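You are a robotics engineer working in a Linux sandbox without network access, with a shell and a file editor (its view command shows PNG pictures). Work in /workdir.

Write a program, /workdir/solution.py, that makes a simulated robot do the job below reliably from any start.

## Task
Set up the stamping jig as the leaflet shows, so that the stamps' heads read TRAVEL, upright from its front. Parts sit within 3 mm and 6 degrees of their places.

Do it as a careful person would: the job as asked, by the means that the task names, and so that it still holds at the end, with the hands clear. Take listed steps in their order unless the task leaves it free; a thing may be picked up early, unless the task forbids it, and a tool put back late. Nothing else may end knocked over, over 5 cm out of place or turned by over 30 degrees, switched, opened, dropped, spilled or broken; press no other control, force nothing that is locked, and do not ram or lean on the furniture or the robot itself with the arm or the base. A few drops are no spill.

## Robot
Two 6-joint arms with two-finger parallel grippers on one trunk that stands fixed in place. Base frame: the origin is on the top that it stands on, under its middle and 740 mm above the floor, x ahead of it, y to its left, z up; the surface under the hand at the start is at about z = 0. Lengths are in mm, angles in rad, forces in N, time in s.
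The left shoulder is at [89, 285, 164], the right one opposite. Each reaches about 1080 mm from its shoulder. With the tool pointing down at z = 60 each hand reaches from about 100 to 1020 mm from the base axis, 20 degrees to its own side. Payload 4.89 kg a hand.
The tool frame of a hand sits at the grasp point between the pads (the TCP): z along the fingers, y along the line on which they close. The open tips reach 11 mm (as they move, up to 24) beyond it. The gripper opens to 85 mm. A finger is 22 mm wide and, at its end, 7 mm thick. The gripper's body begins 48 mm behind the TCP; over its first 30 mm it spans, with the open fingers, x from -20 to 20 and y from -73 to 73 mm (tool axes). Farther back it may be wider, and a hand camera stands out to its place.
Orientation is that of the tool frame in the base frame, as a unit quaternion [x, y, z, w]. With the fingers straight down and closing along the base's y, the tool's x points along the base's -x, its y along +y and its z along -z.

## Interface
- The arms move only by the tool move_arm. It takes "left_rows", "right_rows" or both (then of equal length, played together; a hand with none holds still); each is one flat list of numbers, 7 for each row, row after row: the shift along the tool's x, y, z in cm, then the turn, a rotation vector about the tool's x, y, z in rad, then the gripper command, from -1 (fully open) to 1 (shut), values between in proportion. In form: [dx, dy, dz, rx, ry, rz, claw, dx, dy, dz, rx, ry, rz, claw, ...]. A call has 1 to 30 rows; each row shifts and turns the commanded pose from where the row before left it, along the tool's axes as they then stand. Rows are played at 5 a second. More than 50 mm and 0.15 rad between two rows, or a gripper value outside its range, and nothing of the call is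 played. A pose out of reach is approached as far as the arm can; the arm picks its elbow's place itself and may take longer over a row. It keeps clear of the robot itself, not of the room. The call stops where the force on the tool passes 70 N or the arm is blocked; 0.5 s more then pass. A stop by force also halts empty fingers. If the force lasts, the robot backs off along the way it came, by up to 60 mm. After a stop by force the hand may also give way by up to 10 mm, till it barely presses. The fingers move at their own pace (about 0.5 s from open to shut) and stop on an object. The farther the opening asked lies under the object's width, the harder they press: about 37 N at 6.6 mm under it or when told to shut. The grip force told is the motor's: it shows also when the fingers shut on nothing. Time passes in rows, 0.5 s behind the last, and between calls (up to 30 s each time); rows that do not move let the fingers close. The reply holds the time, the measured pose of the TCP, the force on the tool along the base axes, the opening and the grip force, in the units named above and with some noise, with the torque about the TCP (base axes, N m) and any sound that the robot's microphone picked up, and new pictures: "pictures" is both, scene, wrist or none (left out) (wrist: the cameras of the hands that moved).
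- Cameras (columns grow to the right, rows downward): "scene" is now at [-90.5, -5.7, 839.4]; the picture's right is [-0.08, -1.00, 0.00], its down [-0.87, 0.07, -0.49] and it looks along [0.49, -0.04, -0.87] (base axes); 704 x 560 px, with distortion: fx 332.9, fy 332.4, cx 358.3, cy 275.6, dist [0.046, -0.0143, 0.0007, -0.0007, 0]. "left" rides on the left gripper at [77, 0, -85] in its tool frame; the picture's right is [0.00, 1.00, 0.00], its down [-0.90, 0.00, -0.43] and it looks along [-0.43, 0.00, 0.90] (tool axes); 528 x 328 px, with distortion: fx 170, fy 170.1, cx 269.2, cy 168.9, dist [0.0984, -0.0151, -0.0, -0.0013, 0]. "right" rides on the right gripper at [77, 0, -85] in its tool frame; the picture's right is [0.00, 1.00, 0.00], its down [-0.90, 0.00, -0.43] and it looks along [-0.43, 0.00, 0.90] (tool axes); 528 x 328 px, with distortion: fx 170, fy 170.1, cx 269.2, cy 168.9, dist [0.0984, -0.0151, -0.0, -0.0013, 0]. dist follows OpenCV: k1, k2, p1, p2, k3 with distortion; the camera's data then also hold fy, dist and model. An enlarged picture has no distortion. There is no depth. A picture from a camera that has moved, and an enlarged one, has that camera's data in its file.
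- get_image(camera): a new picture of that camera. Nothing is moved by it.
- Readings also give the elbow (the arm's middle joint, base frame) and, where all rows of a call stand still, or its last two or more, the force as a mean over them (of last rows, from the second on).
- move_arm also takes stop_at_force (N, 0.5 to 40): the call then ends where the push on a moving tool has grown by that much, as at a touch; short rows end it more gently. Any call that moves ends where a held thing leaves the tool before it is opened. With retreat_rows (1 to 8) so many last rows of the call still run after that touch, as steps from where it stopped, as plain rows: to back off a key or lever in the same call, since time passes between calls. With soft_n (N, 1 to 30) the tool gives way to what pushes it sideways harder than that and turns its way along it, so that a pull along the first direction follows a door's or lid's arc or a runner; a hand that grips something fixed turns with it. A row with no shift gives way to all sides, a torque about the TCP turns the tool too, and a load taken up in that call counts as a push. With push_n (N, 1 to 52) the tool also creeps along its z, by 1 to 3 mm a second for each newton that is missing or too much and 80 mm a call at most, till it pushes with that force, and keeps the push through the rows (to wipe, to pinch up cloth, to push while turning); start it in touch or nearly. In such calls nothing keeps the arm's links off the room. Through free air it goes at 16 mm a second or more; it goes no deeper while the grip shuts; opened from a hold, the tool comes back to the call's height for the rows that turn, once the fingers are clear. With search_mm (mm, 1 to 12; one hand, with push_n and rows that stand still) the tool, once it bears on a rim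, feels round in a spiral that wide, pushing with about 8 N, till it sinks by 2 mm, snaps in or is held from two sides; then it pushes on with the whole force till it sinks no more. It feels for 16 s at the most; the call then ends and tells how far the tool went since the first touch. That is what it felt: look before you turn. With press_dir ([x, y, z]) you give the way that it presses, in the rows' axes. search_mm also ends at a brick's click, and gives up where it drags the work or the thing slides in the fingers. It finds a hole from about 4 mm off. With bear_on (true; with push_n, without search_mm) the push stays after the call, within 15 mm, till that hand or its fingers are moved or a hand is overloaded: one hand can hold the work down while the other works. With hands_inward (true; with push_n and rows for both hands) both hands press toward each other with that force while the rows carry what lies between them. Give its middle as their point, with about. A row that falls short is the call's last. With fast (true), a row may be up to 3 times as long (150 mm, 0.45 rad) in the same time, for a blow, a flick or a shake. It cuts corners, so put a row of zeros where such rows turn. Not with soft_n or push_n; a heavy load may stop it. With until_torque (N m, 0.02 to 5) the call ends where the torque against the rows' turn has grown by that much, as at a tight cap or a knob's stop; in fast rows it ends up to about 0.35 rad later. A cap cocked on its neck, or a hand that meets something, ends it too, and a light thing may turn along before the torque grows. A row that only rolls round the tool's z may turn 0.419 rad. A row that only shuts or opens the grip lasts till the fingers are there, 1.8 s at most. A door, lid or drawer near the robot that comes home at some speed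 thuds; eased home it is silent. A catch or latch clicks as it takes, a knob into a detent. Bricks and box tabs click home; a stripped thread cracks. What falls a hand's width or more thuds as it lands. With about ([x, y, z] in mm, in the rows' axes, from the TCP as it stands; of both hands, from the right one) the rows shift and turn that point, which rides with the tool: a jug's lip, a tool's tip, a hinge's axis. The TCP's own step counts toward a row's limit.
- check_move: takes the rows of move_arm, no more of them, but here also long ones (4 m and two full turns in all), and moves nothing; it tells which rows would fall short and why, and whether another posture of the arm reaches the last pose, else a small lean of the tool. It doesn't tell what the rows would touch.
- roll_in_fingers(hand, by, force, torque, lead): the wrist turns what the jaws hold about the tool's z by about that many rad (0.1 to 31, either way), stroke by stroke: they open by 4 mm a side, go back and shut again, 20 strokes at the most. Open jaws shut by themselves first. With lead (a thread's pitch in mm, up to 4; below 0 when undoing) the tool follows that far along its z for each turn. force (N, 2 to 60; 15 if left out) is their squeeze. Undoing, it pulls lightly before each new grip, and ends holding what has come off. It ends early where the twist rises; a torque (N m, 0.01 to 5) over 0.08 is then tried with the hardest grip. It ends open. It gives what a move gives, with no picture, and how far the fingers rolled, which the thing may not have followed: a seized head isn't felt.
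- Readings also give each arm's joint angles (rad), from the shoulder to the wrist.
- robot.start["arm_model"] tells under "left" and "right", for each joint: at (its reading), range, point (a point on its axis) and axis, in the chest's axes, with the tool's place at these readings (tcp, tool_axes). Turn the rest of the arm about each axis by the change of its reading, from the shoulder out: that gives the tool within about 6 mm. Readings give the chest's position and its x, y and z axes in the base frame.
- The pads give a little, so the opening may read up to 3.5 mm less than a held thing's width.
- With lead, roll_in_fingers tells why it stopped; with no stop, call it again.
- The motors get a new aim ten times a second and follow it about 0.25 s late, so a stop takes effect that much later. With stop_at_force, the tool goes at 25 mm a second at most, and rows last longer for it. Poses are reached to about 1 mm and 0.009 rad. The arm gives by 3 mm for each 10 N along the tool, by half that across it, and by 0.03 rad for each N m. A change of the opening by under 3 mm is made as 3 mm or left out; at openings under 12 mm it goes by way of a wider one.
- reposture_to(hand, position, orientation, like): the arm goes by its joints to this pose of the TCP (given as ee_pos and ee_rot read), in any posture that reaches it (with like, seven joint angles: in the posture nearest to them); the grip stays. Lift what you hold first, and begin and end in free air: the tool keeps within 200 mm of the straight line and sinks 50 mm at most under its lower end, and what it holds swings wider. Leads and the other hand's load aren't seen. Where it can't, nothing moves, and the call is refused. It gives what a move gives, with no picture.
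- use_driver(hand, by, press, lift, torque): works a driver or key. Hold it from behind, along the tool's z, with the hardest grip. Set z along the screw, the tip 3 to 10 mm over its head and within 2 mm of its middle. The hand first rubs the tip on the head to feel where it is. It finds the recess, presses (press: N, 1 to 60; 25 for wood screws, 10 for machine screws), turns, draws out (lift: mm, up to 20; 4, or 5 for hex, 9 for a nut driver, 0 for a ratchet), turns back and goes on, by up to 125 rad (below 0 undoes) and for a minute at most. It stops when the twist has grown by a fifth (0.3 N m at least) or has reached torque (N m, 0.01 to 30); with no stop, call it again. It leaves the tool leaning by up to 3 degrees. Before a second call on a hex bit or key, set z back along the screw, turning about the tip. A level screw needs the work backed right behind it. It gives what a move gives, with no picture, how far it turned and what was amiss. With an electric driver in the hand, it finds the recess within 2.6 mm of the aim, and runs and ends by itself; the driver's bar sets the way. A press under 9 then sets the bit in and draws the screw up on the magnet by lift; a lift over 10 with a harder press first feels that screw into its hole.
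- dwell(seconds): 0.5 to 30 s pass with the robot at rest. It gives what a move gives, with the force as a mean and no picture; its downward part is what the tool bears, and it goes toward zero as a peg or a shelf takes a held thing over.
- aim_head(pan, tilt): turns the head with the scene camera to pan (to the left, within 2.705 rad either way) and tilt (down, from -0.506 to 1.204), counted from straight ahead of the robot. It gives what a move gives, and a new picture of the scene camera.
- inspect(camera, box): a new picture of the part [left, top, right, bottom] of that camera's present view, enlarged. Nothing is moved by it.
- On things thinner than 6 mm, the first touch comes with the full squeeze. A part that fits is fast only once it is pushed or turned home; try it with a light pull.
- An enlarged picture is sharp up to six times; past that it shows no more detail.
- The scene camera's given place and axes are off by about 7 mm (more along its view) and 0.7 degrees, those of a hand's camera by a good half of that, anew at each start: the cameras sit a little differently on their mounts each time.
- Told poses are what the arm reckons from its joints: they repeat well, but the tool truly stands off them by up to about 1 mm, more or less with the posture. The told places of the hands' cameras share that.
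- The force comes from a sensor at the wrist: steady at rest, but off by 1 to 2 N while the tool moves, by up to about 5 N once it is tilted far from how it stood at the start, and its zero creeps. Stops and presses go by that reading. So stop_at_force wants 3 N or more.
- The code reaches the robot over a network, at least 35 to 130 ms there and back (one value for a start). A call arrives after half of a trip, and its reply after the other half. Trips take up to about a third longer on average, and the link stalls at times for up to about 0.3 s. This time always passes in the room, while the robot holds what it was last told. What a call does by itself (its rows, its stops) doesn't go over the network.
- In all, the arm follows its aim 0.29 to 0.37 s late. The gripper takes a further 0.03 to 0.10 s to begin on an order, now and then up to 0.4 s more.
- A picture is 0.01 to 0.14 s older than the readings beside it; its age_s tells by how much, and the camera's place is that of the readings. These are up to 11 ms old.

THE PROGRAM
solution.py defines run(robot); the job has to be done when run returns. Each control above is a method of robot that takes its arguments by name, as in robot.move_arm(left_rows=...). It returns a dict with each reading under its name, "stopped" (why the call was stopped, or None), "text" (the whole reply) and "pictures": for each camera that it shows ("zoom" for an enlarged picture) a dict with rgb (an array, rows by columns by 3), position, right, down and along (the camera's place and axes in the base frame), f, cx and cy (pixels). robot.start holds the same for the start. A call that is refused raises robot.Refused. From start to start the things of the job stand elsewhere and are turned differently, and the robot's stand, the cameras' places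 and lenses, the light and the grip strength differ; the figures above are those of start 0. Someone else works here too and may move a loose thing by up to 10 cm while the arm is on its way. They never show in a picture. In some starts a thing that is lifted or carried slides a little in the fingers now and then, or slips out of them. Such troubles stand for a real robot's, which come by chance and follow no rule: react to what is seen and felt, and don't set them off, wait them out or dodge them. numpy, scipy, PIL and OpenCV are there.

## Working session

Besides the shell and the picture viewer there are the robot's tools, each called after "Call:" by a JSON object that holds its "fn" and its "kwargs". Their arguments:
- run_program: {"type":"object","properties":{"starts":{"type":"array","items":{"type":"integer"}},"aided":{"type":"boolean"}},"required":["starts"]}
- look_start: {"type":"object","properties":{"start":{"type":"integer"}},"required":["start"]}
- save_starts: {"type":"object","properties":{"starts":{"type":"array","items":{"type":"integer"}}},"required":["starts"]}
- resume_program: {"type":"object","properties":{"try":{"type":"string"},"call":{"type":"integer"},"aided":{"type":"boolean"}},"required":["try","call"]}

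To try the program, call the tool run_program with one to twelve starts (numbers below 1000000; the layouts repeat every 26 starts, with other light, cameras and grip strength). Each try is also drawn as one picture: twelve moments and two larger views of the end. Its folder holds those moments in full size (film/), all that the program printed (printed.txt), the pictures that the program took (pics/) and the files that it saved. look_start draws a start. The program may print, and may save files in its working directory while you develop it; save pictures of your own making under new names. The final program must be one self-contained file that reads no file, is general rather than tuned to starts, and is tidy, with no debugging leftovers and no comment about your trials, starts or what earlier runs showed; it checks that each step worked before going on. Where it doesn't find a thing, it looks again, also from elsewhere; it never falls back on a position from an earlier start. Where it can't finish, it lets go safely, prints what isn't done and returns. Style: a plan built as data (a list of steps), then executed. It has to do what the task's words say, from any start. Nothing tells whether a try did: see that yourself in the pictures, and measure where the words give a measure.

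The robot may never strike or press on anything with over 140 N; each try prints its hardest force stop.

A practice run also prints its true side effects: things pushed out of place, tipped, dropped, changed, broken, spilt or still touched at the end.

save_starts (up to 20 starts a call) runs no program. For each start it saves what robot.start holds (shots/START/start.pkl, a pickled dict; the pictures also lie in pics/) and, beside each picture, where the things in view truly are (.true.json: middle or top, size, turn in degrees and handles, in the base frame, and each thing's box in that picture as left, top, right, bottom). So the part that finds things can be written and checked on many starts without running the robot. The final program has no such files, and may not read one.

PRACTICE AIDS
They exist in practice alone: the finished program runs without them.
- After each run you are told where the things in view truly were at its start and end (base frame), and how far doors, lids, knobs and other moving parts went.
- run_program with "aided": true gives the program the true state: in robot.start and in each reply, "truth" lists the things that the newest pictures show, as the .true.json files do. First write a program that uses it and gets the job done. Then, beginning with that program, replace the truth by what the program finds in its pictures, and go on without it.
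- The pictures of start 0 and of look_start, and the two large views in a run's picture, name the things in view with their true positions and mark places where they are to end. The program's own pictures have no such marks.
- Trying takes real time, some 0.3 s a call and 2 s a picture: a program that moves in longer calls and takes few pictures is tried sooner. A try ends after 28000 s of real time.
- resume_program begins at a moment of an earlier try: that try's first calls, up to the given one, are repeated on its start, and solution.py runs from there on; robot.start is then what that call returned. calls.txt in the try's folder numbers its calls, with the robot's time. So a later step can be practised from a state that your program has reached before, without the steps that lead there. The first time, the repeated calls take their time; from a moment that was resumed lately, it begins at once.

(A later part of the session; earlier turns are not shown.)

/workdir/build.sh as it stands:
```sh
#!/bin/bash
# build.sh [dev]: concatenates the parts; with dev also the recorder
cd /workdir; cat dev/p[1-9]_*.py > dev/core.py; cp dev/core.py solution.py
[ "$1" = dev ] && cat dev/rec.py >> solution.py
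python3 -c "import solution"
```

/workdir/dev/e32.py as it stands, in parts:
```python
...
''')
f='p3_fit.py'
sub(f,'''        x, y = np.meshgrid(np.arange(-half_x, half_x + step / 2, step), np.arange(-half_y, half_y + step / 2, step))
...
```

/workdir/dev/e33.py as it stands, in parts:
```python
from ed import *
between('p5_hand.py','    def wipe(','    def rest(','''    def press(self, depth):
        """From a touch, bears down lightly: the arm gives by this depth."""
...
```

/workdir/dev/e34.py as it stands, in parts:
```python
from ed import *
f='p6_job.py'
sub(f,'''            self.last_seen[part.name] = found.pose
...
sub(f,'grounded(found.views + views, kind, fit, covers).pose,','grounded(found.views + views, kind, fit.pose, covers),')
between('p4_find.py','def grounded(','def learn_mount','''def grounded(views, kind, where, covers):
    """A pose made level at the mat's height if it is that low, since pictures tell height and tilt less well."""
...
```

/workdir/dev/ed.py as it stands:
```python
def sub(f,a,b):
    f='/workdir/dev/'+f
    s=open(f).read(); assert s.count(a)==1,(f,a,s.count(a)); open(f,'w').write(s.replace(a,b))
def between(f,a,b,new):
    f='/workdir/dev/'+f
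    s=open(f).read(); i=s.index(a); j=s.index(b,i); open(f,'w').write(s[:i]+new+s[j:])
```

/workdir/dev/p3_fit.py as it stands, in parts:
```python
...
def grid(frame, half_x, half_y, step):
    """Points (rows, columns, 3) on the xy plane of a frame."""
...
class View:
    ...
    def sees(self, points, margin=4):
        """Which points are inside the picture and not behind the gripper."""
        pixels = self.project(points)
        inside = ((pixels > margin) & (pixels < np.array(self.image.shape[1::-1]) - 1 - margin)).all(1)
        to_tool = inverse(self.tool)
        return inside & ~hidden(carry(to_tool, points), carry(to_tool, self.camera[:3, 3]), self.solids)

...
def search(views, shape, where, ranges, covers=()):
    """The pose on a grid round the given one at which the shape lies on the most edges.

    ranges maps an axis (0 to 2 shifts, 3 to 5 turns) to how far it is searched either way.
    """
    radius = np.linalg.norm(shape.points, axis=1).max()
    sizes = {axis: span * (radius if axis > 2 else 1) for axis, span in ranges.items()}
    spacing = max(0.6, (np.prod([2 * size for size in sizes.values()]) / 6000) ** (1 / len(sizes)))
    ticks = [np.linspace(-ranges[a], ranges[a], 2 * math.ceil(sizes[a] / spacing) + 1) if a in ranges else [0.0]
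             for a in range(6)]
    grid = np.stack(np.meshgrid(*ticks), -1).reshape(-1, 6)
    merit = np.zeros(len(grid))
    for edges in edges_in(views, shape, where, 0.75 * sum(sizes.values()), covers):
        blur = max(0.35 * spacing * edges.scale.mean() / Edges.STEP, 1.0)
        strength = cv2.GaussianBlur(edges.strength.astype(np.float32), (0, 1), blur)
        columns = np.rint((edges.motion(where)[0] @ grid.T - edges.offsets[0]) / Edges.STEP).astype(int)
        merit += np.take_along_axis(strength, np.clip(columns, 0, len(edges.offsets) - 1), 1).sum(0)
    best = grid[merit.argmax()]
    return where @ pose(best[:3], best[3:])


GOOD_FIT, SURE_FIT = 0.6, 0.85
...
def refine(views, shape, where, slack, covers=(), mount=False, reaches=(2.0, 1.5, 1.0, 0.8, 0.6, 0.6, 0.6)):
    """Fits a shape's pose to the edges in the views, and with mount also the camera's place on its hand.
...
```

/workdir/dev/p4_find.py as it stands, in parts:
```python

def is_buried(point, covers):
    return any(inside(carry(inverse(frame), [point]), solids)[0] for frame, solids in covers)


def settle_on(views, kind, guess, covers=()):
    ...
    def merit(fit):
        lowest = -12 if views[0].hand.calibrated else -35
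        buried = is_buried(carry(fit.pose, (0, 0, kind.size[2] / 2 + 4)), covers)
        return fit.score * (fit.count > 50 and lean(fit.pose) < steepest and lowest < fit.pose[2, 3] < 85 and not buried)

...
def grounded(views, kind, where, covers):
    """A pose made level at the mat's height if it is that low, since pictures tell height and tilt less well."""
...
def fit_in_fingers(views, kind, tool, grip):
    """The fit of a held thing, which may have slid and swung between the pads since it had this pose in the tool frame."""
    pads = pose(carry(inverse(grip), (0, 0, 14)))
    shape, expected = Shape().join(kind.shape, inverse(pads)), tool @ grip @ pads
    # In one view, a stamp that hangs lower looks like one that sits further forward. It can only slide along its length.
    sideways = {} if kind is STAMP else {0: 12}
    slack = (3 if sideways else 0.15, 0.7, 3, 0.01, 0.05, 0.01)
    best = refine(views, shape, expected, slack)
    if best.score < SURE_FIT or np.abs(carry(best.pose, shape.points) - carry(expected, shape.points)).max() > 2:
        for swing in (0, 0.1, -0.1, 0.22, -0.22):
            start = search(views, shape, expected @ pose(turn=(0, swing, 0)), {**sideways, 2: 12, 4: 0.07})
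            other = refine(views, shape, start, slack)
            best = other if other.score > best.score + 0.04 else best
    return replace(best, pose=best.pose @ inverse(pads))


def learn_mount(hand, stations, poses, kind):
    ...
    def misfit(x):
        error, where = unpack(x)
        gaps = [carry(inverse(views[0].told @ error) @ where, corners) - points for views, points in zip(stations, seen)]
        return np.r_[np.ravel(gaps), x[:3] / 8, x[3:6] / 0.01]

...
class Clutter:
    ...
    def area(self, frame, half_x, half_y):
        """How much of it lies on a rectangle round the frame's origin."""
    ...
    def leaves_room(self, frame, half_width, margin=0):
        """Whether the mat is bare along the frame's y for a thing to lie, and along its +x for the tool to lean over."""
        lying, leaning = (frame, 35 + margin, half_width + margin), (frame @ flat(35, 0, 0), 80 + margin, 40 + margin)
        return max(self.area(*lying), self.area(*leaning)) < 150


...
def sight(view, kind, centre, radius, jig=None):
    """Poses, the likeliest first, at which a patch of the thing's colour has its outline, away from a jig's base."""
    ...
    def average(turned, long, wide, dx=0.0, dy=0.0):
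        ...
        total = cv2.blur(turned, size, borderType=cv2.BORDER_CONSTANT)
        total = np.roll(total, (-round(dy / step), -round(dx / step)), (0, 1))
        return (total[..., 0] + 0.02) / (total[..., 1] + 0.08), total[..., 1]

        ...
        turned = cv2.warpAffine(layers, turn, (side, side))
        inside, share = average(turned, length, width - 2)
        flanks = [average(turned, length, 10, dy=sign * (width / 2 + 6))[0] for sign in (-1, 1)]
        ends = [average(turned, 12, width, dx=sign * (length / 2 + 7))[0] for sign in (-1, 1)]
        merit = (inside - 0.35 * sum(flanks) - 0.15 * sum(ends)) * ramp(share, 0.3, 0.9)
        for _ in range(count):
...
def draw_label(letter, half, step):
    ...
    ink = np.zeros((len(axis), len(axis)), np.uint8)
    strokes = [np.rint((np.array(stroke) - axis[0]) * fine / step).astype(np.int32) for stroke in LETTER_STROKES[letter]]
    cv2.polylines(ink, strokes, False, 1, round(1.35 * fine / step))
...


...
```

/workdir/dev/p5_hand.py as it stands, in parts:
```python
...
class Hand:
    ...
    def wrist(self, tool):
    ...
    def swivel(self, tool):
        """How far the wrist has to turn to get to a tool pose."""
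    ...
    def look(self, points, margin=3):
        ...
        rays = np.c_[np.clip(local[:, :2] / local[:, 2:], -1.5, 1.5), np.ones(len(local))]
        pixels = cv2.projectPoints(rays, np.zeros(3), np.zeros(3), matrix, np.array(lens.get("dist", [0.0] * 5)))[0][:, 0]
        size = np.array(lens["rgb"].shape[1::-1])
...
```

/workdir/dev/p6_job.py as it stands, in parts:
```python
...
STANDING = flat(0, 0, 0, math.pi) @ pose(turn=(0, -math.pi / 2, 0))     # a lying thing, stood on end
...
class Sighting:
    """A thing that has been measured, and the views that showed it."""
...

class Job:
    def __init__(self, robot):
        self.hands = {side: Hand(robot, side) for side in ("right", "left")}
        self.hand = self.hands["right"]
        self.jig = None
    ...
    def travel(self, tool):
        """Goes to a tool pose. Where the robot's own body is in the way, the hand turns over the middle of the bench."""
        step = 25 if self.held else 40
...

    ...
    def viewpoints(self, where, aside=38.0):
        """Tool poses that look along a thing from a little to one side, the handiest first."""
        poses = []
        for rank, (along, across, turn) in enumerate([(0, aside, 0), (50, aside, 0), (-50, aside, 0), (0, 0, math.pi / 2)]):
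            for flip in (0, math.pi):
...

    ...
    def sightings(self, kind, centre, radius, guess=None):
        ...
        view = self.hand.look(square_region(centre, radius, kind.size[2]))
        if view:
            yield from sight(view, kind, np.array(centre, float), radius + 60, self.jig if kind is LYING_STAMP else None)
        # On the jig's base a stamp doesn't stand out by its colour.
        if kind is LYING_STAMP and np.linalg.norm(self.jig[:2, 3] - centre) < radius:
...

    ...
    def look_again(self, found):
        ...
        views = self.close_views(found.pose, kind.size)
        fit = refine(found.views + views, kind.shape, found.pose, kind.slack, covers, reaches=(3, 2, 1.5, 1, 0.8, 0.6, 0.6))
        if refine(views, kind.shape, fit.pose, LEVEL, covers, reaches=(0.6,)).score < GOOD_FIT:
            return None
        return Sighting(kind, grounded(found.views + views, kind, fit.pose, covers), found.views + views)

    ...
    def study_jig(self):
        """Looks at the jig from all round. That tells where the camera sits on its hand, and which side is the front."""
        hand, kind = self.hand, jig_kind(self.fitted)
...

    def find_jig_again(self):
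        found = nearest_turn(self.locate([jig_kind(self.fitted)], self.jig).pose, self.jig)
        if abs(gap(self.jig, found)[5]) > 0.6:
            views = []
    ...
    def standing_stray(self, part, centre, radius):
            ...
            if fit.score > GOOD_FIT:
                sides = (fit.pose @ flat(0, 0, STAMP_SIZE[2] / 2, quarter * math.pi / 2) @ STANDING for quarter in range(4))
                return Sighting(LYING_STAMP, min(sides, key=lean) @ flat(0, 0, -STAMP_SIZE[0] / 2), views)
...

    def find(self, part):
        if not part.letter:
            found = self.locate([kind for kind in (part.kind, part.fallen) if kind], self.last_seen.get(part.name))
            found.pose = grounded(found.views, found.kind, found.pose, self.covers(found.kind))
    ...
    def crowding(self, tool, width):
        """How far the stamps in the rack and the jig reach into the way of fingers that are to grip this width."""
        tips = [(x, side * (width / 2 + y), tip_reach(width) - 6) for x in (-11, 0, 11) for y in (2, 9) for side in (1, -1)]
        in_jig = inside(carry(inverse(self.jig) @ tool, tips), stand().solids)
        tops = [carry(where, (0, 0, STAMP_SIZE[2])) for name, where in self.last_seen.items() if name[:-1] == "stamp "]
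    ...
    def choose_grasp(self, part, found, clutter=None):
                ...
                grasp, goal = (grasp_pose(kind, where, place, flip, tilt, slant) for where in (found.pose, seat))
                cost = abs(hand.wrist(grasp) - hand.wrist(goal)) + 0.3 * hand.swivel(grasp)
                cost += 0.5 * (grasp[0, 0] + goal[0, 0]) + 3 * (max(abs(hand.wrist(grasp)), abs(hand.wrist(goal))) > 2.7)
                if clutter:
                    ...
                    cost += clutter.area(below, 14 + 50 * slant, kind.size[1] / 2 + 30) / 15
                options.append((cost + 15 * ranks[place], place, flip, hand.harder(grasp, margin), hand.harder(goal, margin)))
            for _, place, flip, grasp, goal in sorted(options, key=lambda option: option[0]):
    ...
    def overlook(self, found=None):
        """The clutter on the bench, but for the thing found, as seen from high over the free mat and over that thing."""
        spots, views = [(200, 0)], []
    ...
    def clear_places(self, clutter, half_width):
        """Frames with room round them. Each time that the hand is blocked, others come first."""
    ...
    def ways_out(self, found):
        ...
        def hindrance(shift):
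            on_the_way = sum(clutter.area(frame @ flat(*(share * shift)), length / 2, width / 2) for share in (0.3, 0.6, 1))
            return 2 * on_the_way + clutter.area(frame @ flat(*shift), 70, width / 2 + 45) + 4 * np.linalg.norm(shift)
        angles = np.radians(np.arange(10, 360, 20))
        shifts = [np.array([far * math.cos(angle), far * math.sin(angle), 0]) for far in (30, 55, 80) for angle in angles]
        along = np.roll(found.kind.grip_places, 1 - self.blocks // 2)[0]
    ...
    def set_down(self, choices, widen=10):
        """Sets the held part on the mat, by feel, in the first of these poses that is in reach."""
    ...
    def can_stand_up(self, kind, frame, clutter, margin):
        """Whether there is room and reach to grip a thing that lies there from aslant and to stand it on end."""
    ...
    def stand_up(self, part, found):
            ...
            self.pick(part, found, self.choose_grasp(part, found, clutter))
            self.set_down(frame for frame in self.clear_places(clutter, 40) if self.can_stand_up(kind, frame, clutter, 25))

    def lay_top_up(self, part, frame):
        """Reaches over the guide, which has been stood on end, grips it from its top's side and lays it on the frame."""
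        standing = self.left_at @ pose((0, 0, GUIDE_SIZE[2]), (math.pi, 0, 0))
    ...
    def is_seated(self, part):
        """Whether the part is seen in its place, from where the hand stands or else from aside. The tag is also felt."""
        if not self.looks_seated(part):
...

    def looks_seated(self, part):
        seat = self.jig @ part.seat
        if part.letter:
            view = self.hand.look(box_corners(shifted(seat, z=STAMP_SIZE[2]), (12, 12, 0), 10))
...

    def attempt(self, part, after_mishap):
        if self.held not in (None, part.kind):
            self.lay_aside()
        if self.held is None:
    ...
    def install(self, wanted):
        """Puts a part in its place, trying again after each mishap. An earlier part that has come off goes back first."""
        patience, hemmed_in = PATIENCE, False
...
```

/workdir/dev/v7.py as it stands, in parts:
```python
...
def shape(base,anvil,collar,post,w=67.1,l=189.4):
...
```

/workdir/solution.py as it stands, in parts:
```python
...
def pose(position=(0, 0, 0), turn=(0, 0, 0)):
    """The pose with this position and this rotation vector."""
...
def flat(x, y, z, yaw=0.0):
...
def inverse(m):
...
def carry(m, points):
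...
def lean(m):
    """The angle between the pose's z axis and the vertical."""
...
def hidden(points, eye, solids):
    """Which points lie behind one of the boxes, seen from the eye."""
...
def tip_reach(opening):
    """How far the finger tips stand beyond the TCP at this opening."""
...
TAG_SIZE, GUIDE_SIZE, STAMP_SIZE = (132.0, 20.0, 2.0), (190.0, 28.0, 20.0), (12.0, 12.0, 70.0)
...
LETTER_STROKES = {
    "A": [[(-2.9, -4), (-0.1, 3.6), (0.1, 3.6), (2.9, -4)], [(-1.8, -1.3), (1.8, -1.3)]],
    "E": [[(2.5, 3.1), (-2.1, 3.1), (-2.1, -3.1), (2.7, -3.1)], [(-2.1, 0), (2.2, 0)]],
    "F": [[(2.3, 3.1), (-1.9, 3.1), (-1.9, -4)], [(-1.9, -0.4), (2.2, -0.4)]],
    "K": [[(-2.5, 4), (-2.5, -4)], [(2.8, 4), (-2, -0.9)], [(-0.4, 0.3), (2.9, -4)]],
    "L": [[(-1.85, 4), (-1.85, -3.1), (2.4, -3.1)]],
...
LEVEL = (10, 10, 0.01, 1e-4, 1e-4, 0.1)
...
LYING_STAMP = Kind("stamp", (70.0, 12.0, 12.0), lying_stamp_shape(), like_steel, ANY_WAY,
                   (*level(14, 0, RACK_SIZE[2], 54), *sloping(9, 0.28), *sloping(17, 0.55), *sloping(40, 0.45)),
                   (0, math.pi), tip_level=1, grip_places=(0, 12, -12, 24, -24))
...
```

```bash
cd /workdir/dev; python3 - <<'E'
from ed import sub
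f='p3_fit.py'
sub(f,"""        inside = ((pixels > margin) & (pixels < np.array(self.image.shape[1::-1]) - 1 - margin)).all(1)""","""        framed = ((pixels > margin) & (pixels < np.array(self.image.shape[1::-1]) - 1 - margin)).all(1)""")
sub(f,"return inside & ~hidden(","return framed & ~hidden(")
sub(f,"""    grid = np.stack(np.meshgrid(*ticks), -1).reshape(-1, 6)
    merit = np.zeros(len(grid))""","""    changes = np.stack(np.meshgrid(*ticks), -1).reshape(-1, 6)
    merit = np.zeros(len(changes))""")
sub(f,"@ grid.T -","@ changes.T -")
sub(f,"best = grid[merit.argmax()]","best = changes[merit.argmax()]")
f='p4_find.py'
sub(f,"""        return fit.score * (fit.count > 50 and lean(fit.pose) < steepest and lowest < fit.pose[2, 3] < 85 and not buried)""",
"""        possible = lean(fit.pose) < steepest and lowest < fit.pose[2, 3] < 85 and not buried
        return fit.score * (fit.count > 50 and possible)""")
sub(f,'''"""The fit of a held thing, which may have slid and swung between the pads since it had this pose in the tool frame."""''','''"""The fit of a held thing, which may have slid and swung between the pads from this pose in the tool frame."""''')
sub(f,"# In one view, a stamp that hangs lower looks like one that sits further forward. It can only slide along its length.","# In one view, a stamp that hangs lower looks like one that sits further forward. It only slides along its length.")
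sub(f,"""        gaps = [carry(inverse(views[0].told @ error) @ where, corners) - points for views, points in zip(stations, seen)]""",
"""        gaps = [carry(inverse(views[0].told @ error) @ where, corners) - points
                for views, points in zip(stations, seen)]""")
sub(f,'''"""Whether the mat is bare along the frame's y for a thing to lie, and along its +x for the tool to lean over."""''','''"""Whether the mat is bare along the frame's y for a thing to lie, and along its +x for the tool to lean."""''')
sub(f,"""    strokes = [np.rint((np.array(stroke) - axis[0]) * fine / step).astype(np.int32) for stroke in LETTER_STROKES[letter]]""","""    strokes = [np.int32(np.rint((np.array(stroke) - axis[0]) * fine / step)) for stroke in LETTER_STROKES[letter]]""")
sub(f,"inside, share = average(turned, length, width - 2)","within, share = average(turned, length, width - 2)")
sub(f,"merit = (inside - 0.35","merit = (within - 0.35")
sub(f,"def is_buried(point, covers):\n",'def is_buried(point, covers):\n    """Whether the point lies within one of the things that may hide another."""\n')
f='p5_hand.py'
sub(f,"""        pixels = cv2.projectPoints(rays, np.zeros(3), np.zeros(3), matrix, np.array(lens.get("dist", [0.0] * 5)))[0][:, 0]""",
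"""        distortion = np.array(lens.get("dist", [0.0] * 5))
        pixels = cv2.projectPoints(rays, np.zeros(3), np.zeros(3), matrix, distortion)[0][:, 0]""")
f='p6_job.py'
sub(f,'''"""Goes to a tool pose. Where the robot's own body is in the way, the hand turns over the middle of the bench."""''','''"""Goes to a tool pose. Where the robot's own body is in the way, the hand turns over the bench's middle."""''')
sub(f,"""        poses = []
        for rank, (along, across, turn) in enumerate([(0, aside, 0), (50, aside, 0), (-50, aside, 0), (0, 0, math.pi / 2)]):""","""        poses, spots = [], [(0, aside, 0), (50, aside, 0), (-50, aside, 0), (0, 0, math.pi / 2)]
        for rank, (along, across, turn) in enumerate(spots):""")
sub(f,"""        if view:
            yield from sight(view, kind, np.array(centre, float), radius + 60, self.jig if kind is LYING_STAMP else None)""","""        if view:
            away_from = self.jig if kind is LYING_STAMP else None
            yield from sight(view, kind, np.array(centre, float), radius + 60, away_from)""")
sub(f,"""        fit = refine(found.views + views, kind.shape, found.pose, kind.slack, covers, reaches=(3, 2, 1.5, 1, 0.8, 0.6, 0.6))
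        if refine(views, kind.shape, fit.pose, LEVEL, covers, reaches=(0.6,)).score < GOOD_FIT:
            return None
        return Sighting(kind, grounded(found.views + views, kind, fit.pose, covers), found.views + views)""",
"""        every = found.views + views
        fit = refine(every, kind.shape, found.pose, kind.slack, covers, reaches=(3, 2, 1.5, 1, 0.8, 0.6, 0.6))
        if refine(views, kind.shape, fit.pose, LEVEL, covers, reaches=(0.6,)).score < GOOD_FIT:
            return None
        return Sighting(kind, grounded(every, kind, fit.pose, covers), every)""")
sub(f,'''"""Looks at the jig from all round. That tells where the camera sits on its hand, and which side is the front."""''','''"""Looks at the jig from all round. That tells where the camera sits on its hand, and the jig's front."""''')
sub(f,"""                sides = (fit.pose @ flat(0, 0, STAMP_SIZE[2] / 2, quarter * math.pi / 2) @ STANDING for quarter in range(4))""",
"""                sides = (fit.pose @ flat(0, 0, STAMP_SIZE[2] / 2, k * math.pi / 2) @ STANDING for k in range(4))""")
sub(f,"""        tips = [(x, side * (width / 2 + y), tip_reach(width) - 6) for x in (-11, 0, 11) for y in (2, 9) for side in (1, -1)]""",
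"""        tips = [(x, side * (width / 2 + y), tip_reach(width) - 6)
                for x in (-11, 0, 11) for y in (2, 9) for side in (1, -1)]""")
sub(f,"""                cost = abs(hand.wrist(grasp) - hand.wrist(goal)) + 0.3 * hand.swivel(grasp)
                cost += 0.5 * (grasp[0, 0] + goal[0, 0]) + 3 * (max(abs(hand.wrist(grasp)), abs(hand.wrist(goal))) > 2.7)""",
"""                wrists = hand.wrist(grasp), hand.wrist(goal)
                cost = 15 * ranks[place] + abs(wrists[0] - wrists[1]) + 0.3 * hand.swivel(grasp)
                cost += 0.5 * (grasp[0, 0] + goal[0, 0]) + 3 * (np.abs(wrists).max() > 2.7)""")
sub(f,"options.append((cost + 15 * ranks[place], place,","options.append((cost, place,")
sub(f,'''"""The clutter on the bench, but for the thing found, as seen from high over the free mat and over that thing."""''','''"""The clutter on the bench, but for the thing found, seen from high over the free mat and that thing."""''')
sub(f,"""            on_the_way = sum(clutter.area(frame @ flat(*(share * shift)), length / 2, width / 2) for share in (0.3, 0.6, 1))""",
"""            on_the_way = sum(clutter.area(frame @ flat(*(k * shift)), length / 2, width / 2) for k in (0.3, 0.6, 1))""")
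sub(f,"""        shifts = [np.array([far * math.cos(angle), far * math.sin(angle), 0]) for far in (30, 55, 80) for angle in angles]""",
"""        shifts = [far * np.array([math.cos(angle), math.sin(angle), 0]) for far in (30, 55, 80) for angle in angles]""")
sub(f,"""            self.set_down(frame for frame in self.clear_places(clutter, 40) if self.can_stand_up(kind, frame, clutter, 25))""",
"""            places = self.clear_places(clutter, 40)
            self.set_down(place for place in places if self.can_stand_up(kind, place, clutter, 25))""")
sub(f,'''"""Reaches over the guide, which has been stood on end, grips it from its top's side and lays it on the frame."""''','''"""Reaches over the guide, which stands on end, grips it from its top's side and lays it on the frame."""''')
sub(f,'''"""Whether the part is seen in its place, from where the hand stands or else from aside. The tag is also felt."""''','''"""Whether the part is seen in its place, from where the hand stands or from aside. The tag is also felt."""''')
sub(f,'''"""Puts a part in its place, trying again after each mishap. An earlier part that has come off goes back first."""''','''"""Puts a part in its place, trying again after each mishap. A part that has come off goes back first."""''')
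sub(f,"""    def attempt(self, part, after_mishap):
""","""    def attempt(self, part, after_mishap):
        \"\"\"One go at a part: find it, take it, put it in its place and check that it sits there.\"\"\"
""")
sub(f,"""    def looks_seated(self, part):
""","""    def looks_seated(self, part):
        \"\"\"Whether a look from where the hand stands shows the part on its seat, a stamp with its letter upright.\"\"\"
""")
sub(f,"""    def find(self, part):
""","""    def find(self, part):
        \"\"\"The sighting of a part. A stamp is looked for in the rack first, unless it has left it.\"\"\"
""")
sub(f,"""    def find_jig_again(self):
""","""    def find_jig_again(self):
        \"\"\"Finds the jig anew. If it has turned far, its front is told anew too.\"\"\"
""")
sub(f,"""class Job:
    def __init__""","""class Job:
    \"\"\"What is known of the bench, and the steps that work on it.\"\"\"

    def __init__""")
E
cd ..; ./build.sh; awk 'length>120{print FILENAME": "FNR": "length}' solution.py; wc solution.py; grep -n "#" solution.py | grep -v "# ----" | cut -c1-170
```

```text
 1890 11401 93090 solution.py
152:# Each thing's frame lies in the middle of its underside, x along its length. The word runs
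153:# along the jig's x, the jig's front faces -y, and a stamp's letter stands upright along its y.
263:# How much a pixel looks like a material, from how much warmer (red over blue), greener
264:# (green over red) and lighter it is than the mat.
295:    rests: tuple = ((0, 0, 0),)     # likely heights of its underside, each with a slope and a roll
296:    turns: tuple = (0,)             # the ways round that it may lie on an outline
297:    tip_level: float = 0.0          # where the finger tips go, above its underside
298:    grip_places: tuple = (0,)       # where along its length it may be gripped, the best first
321:# The pads are wider than a slot: gripping off-centre keeps them clear of the stamp set before.
336:    fallen: Kind            # what it is once it has fallen over, if it can
337:    seat: np.ndarray        # its pose in the jig's frame
338:    entry: float            # how far above its seat it first meets the jig
342:# In the leaflet's order.
572:    # A long thing looks nearly the same when it is shifted along its length.
591:    # In one view, a stamp that hangs lower looks like one that sits further forward. It only slides along its length.
874:AIM_GRID = np.array([1.0] * 3 + [math.radians(0.5)] * 3)    # the steps in which the arm follows its aim
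911:        self.offset = np.zeros(6)   # from the tool's told pose to the one that goes with its camera's told pose
1061:LOOK_HEIGHT = 138.0     # of the TCP; the tips then pass over everything on the mat
1062:CLEAR_HEIGHT = 108.0    # of the lowest point of whatever is carried
1063:HIGH = 305.0            # over the leaflet and under the shelf
1064:MIDDLE = (280, 0)       # of the bench
1068:STANDING = flat(0, 0, 0, math.pi) @ pose(turn=(0, -math.pi / 2, 0))     # a lying thing, stood on end
1069:PATIENCE = 36           # with one part, in weights of trouble
1130:        self.astray = None      # about where the present stamp is, once it is out of both the rack and the hand
1131:        self.blocks = 0         # how often something was in the way of the hand for the present part
1132:        self.handled = set()    # the parts that have been gripped
1133:        self.part = None        # the last of them
1134:        self.held = None        # its kind, while it is in the fingers
1135:        self.grip = None        # and its pose in the tool frame
1136:        self.left_at = None     # its pose when it was let go
1231:        # On the jig's base a stamp doesn't stand out by its colour.
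1466:        # Upright pads ride over a tag that they cannot get under; their corners do not.
1727:        # Beside the jig, the part hides little of it and is itself seen against the bare mat.
```

```bash
cd /workdir; ./build.sh dev; tail -3 solution.py | cut -c1-80
```

```text
        open('trace.txt','w').write('\n'.join(TRACE)+'\n')
        for d in LOG: d['picture']=dict(d['picture'],rgb=cv2.imencode('.jpg',d['
        _pk.dump(LOG,open('views.pkl','wb'))
```

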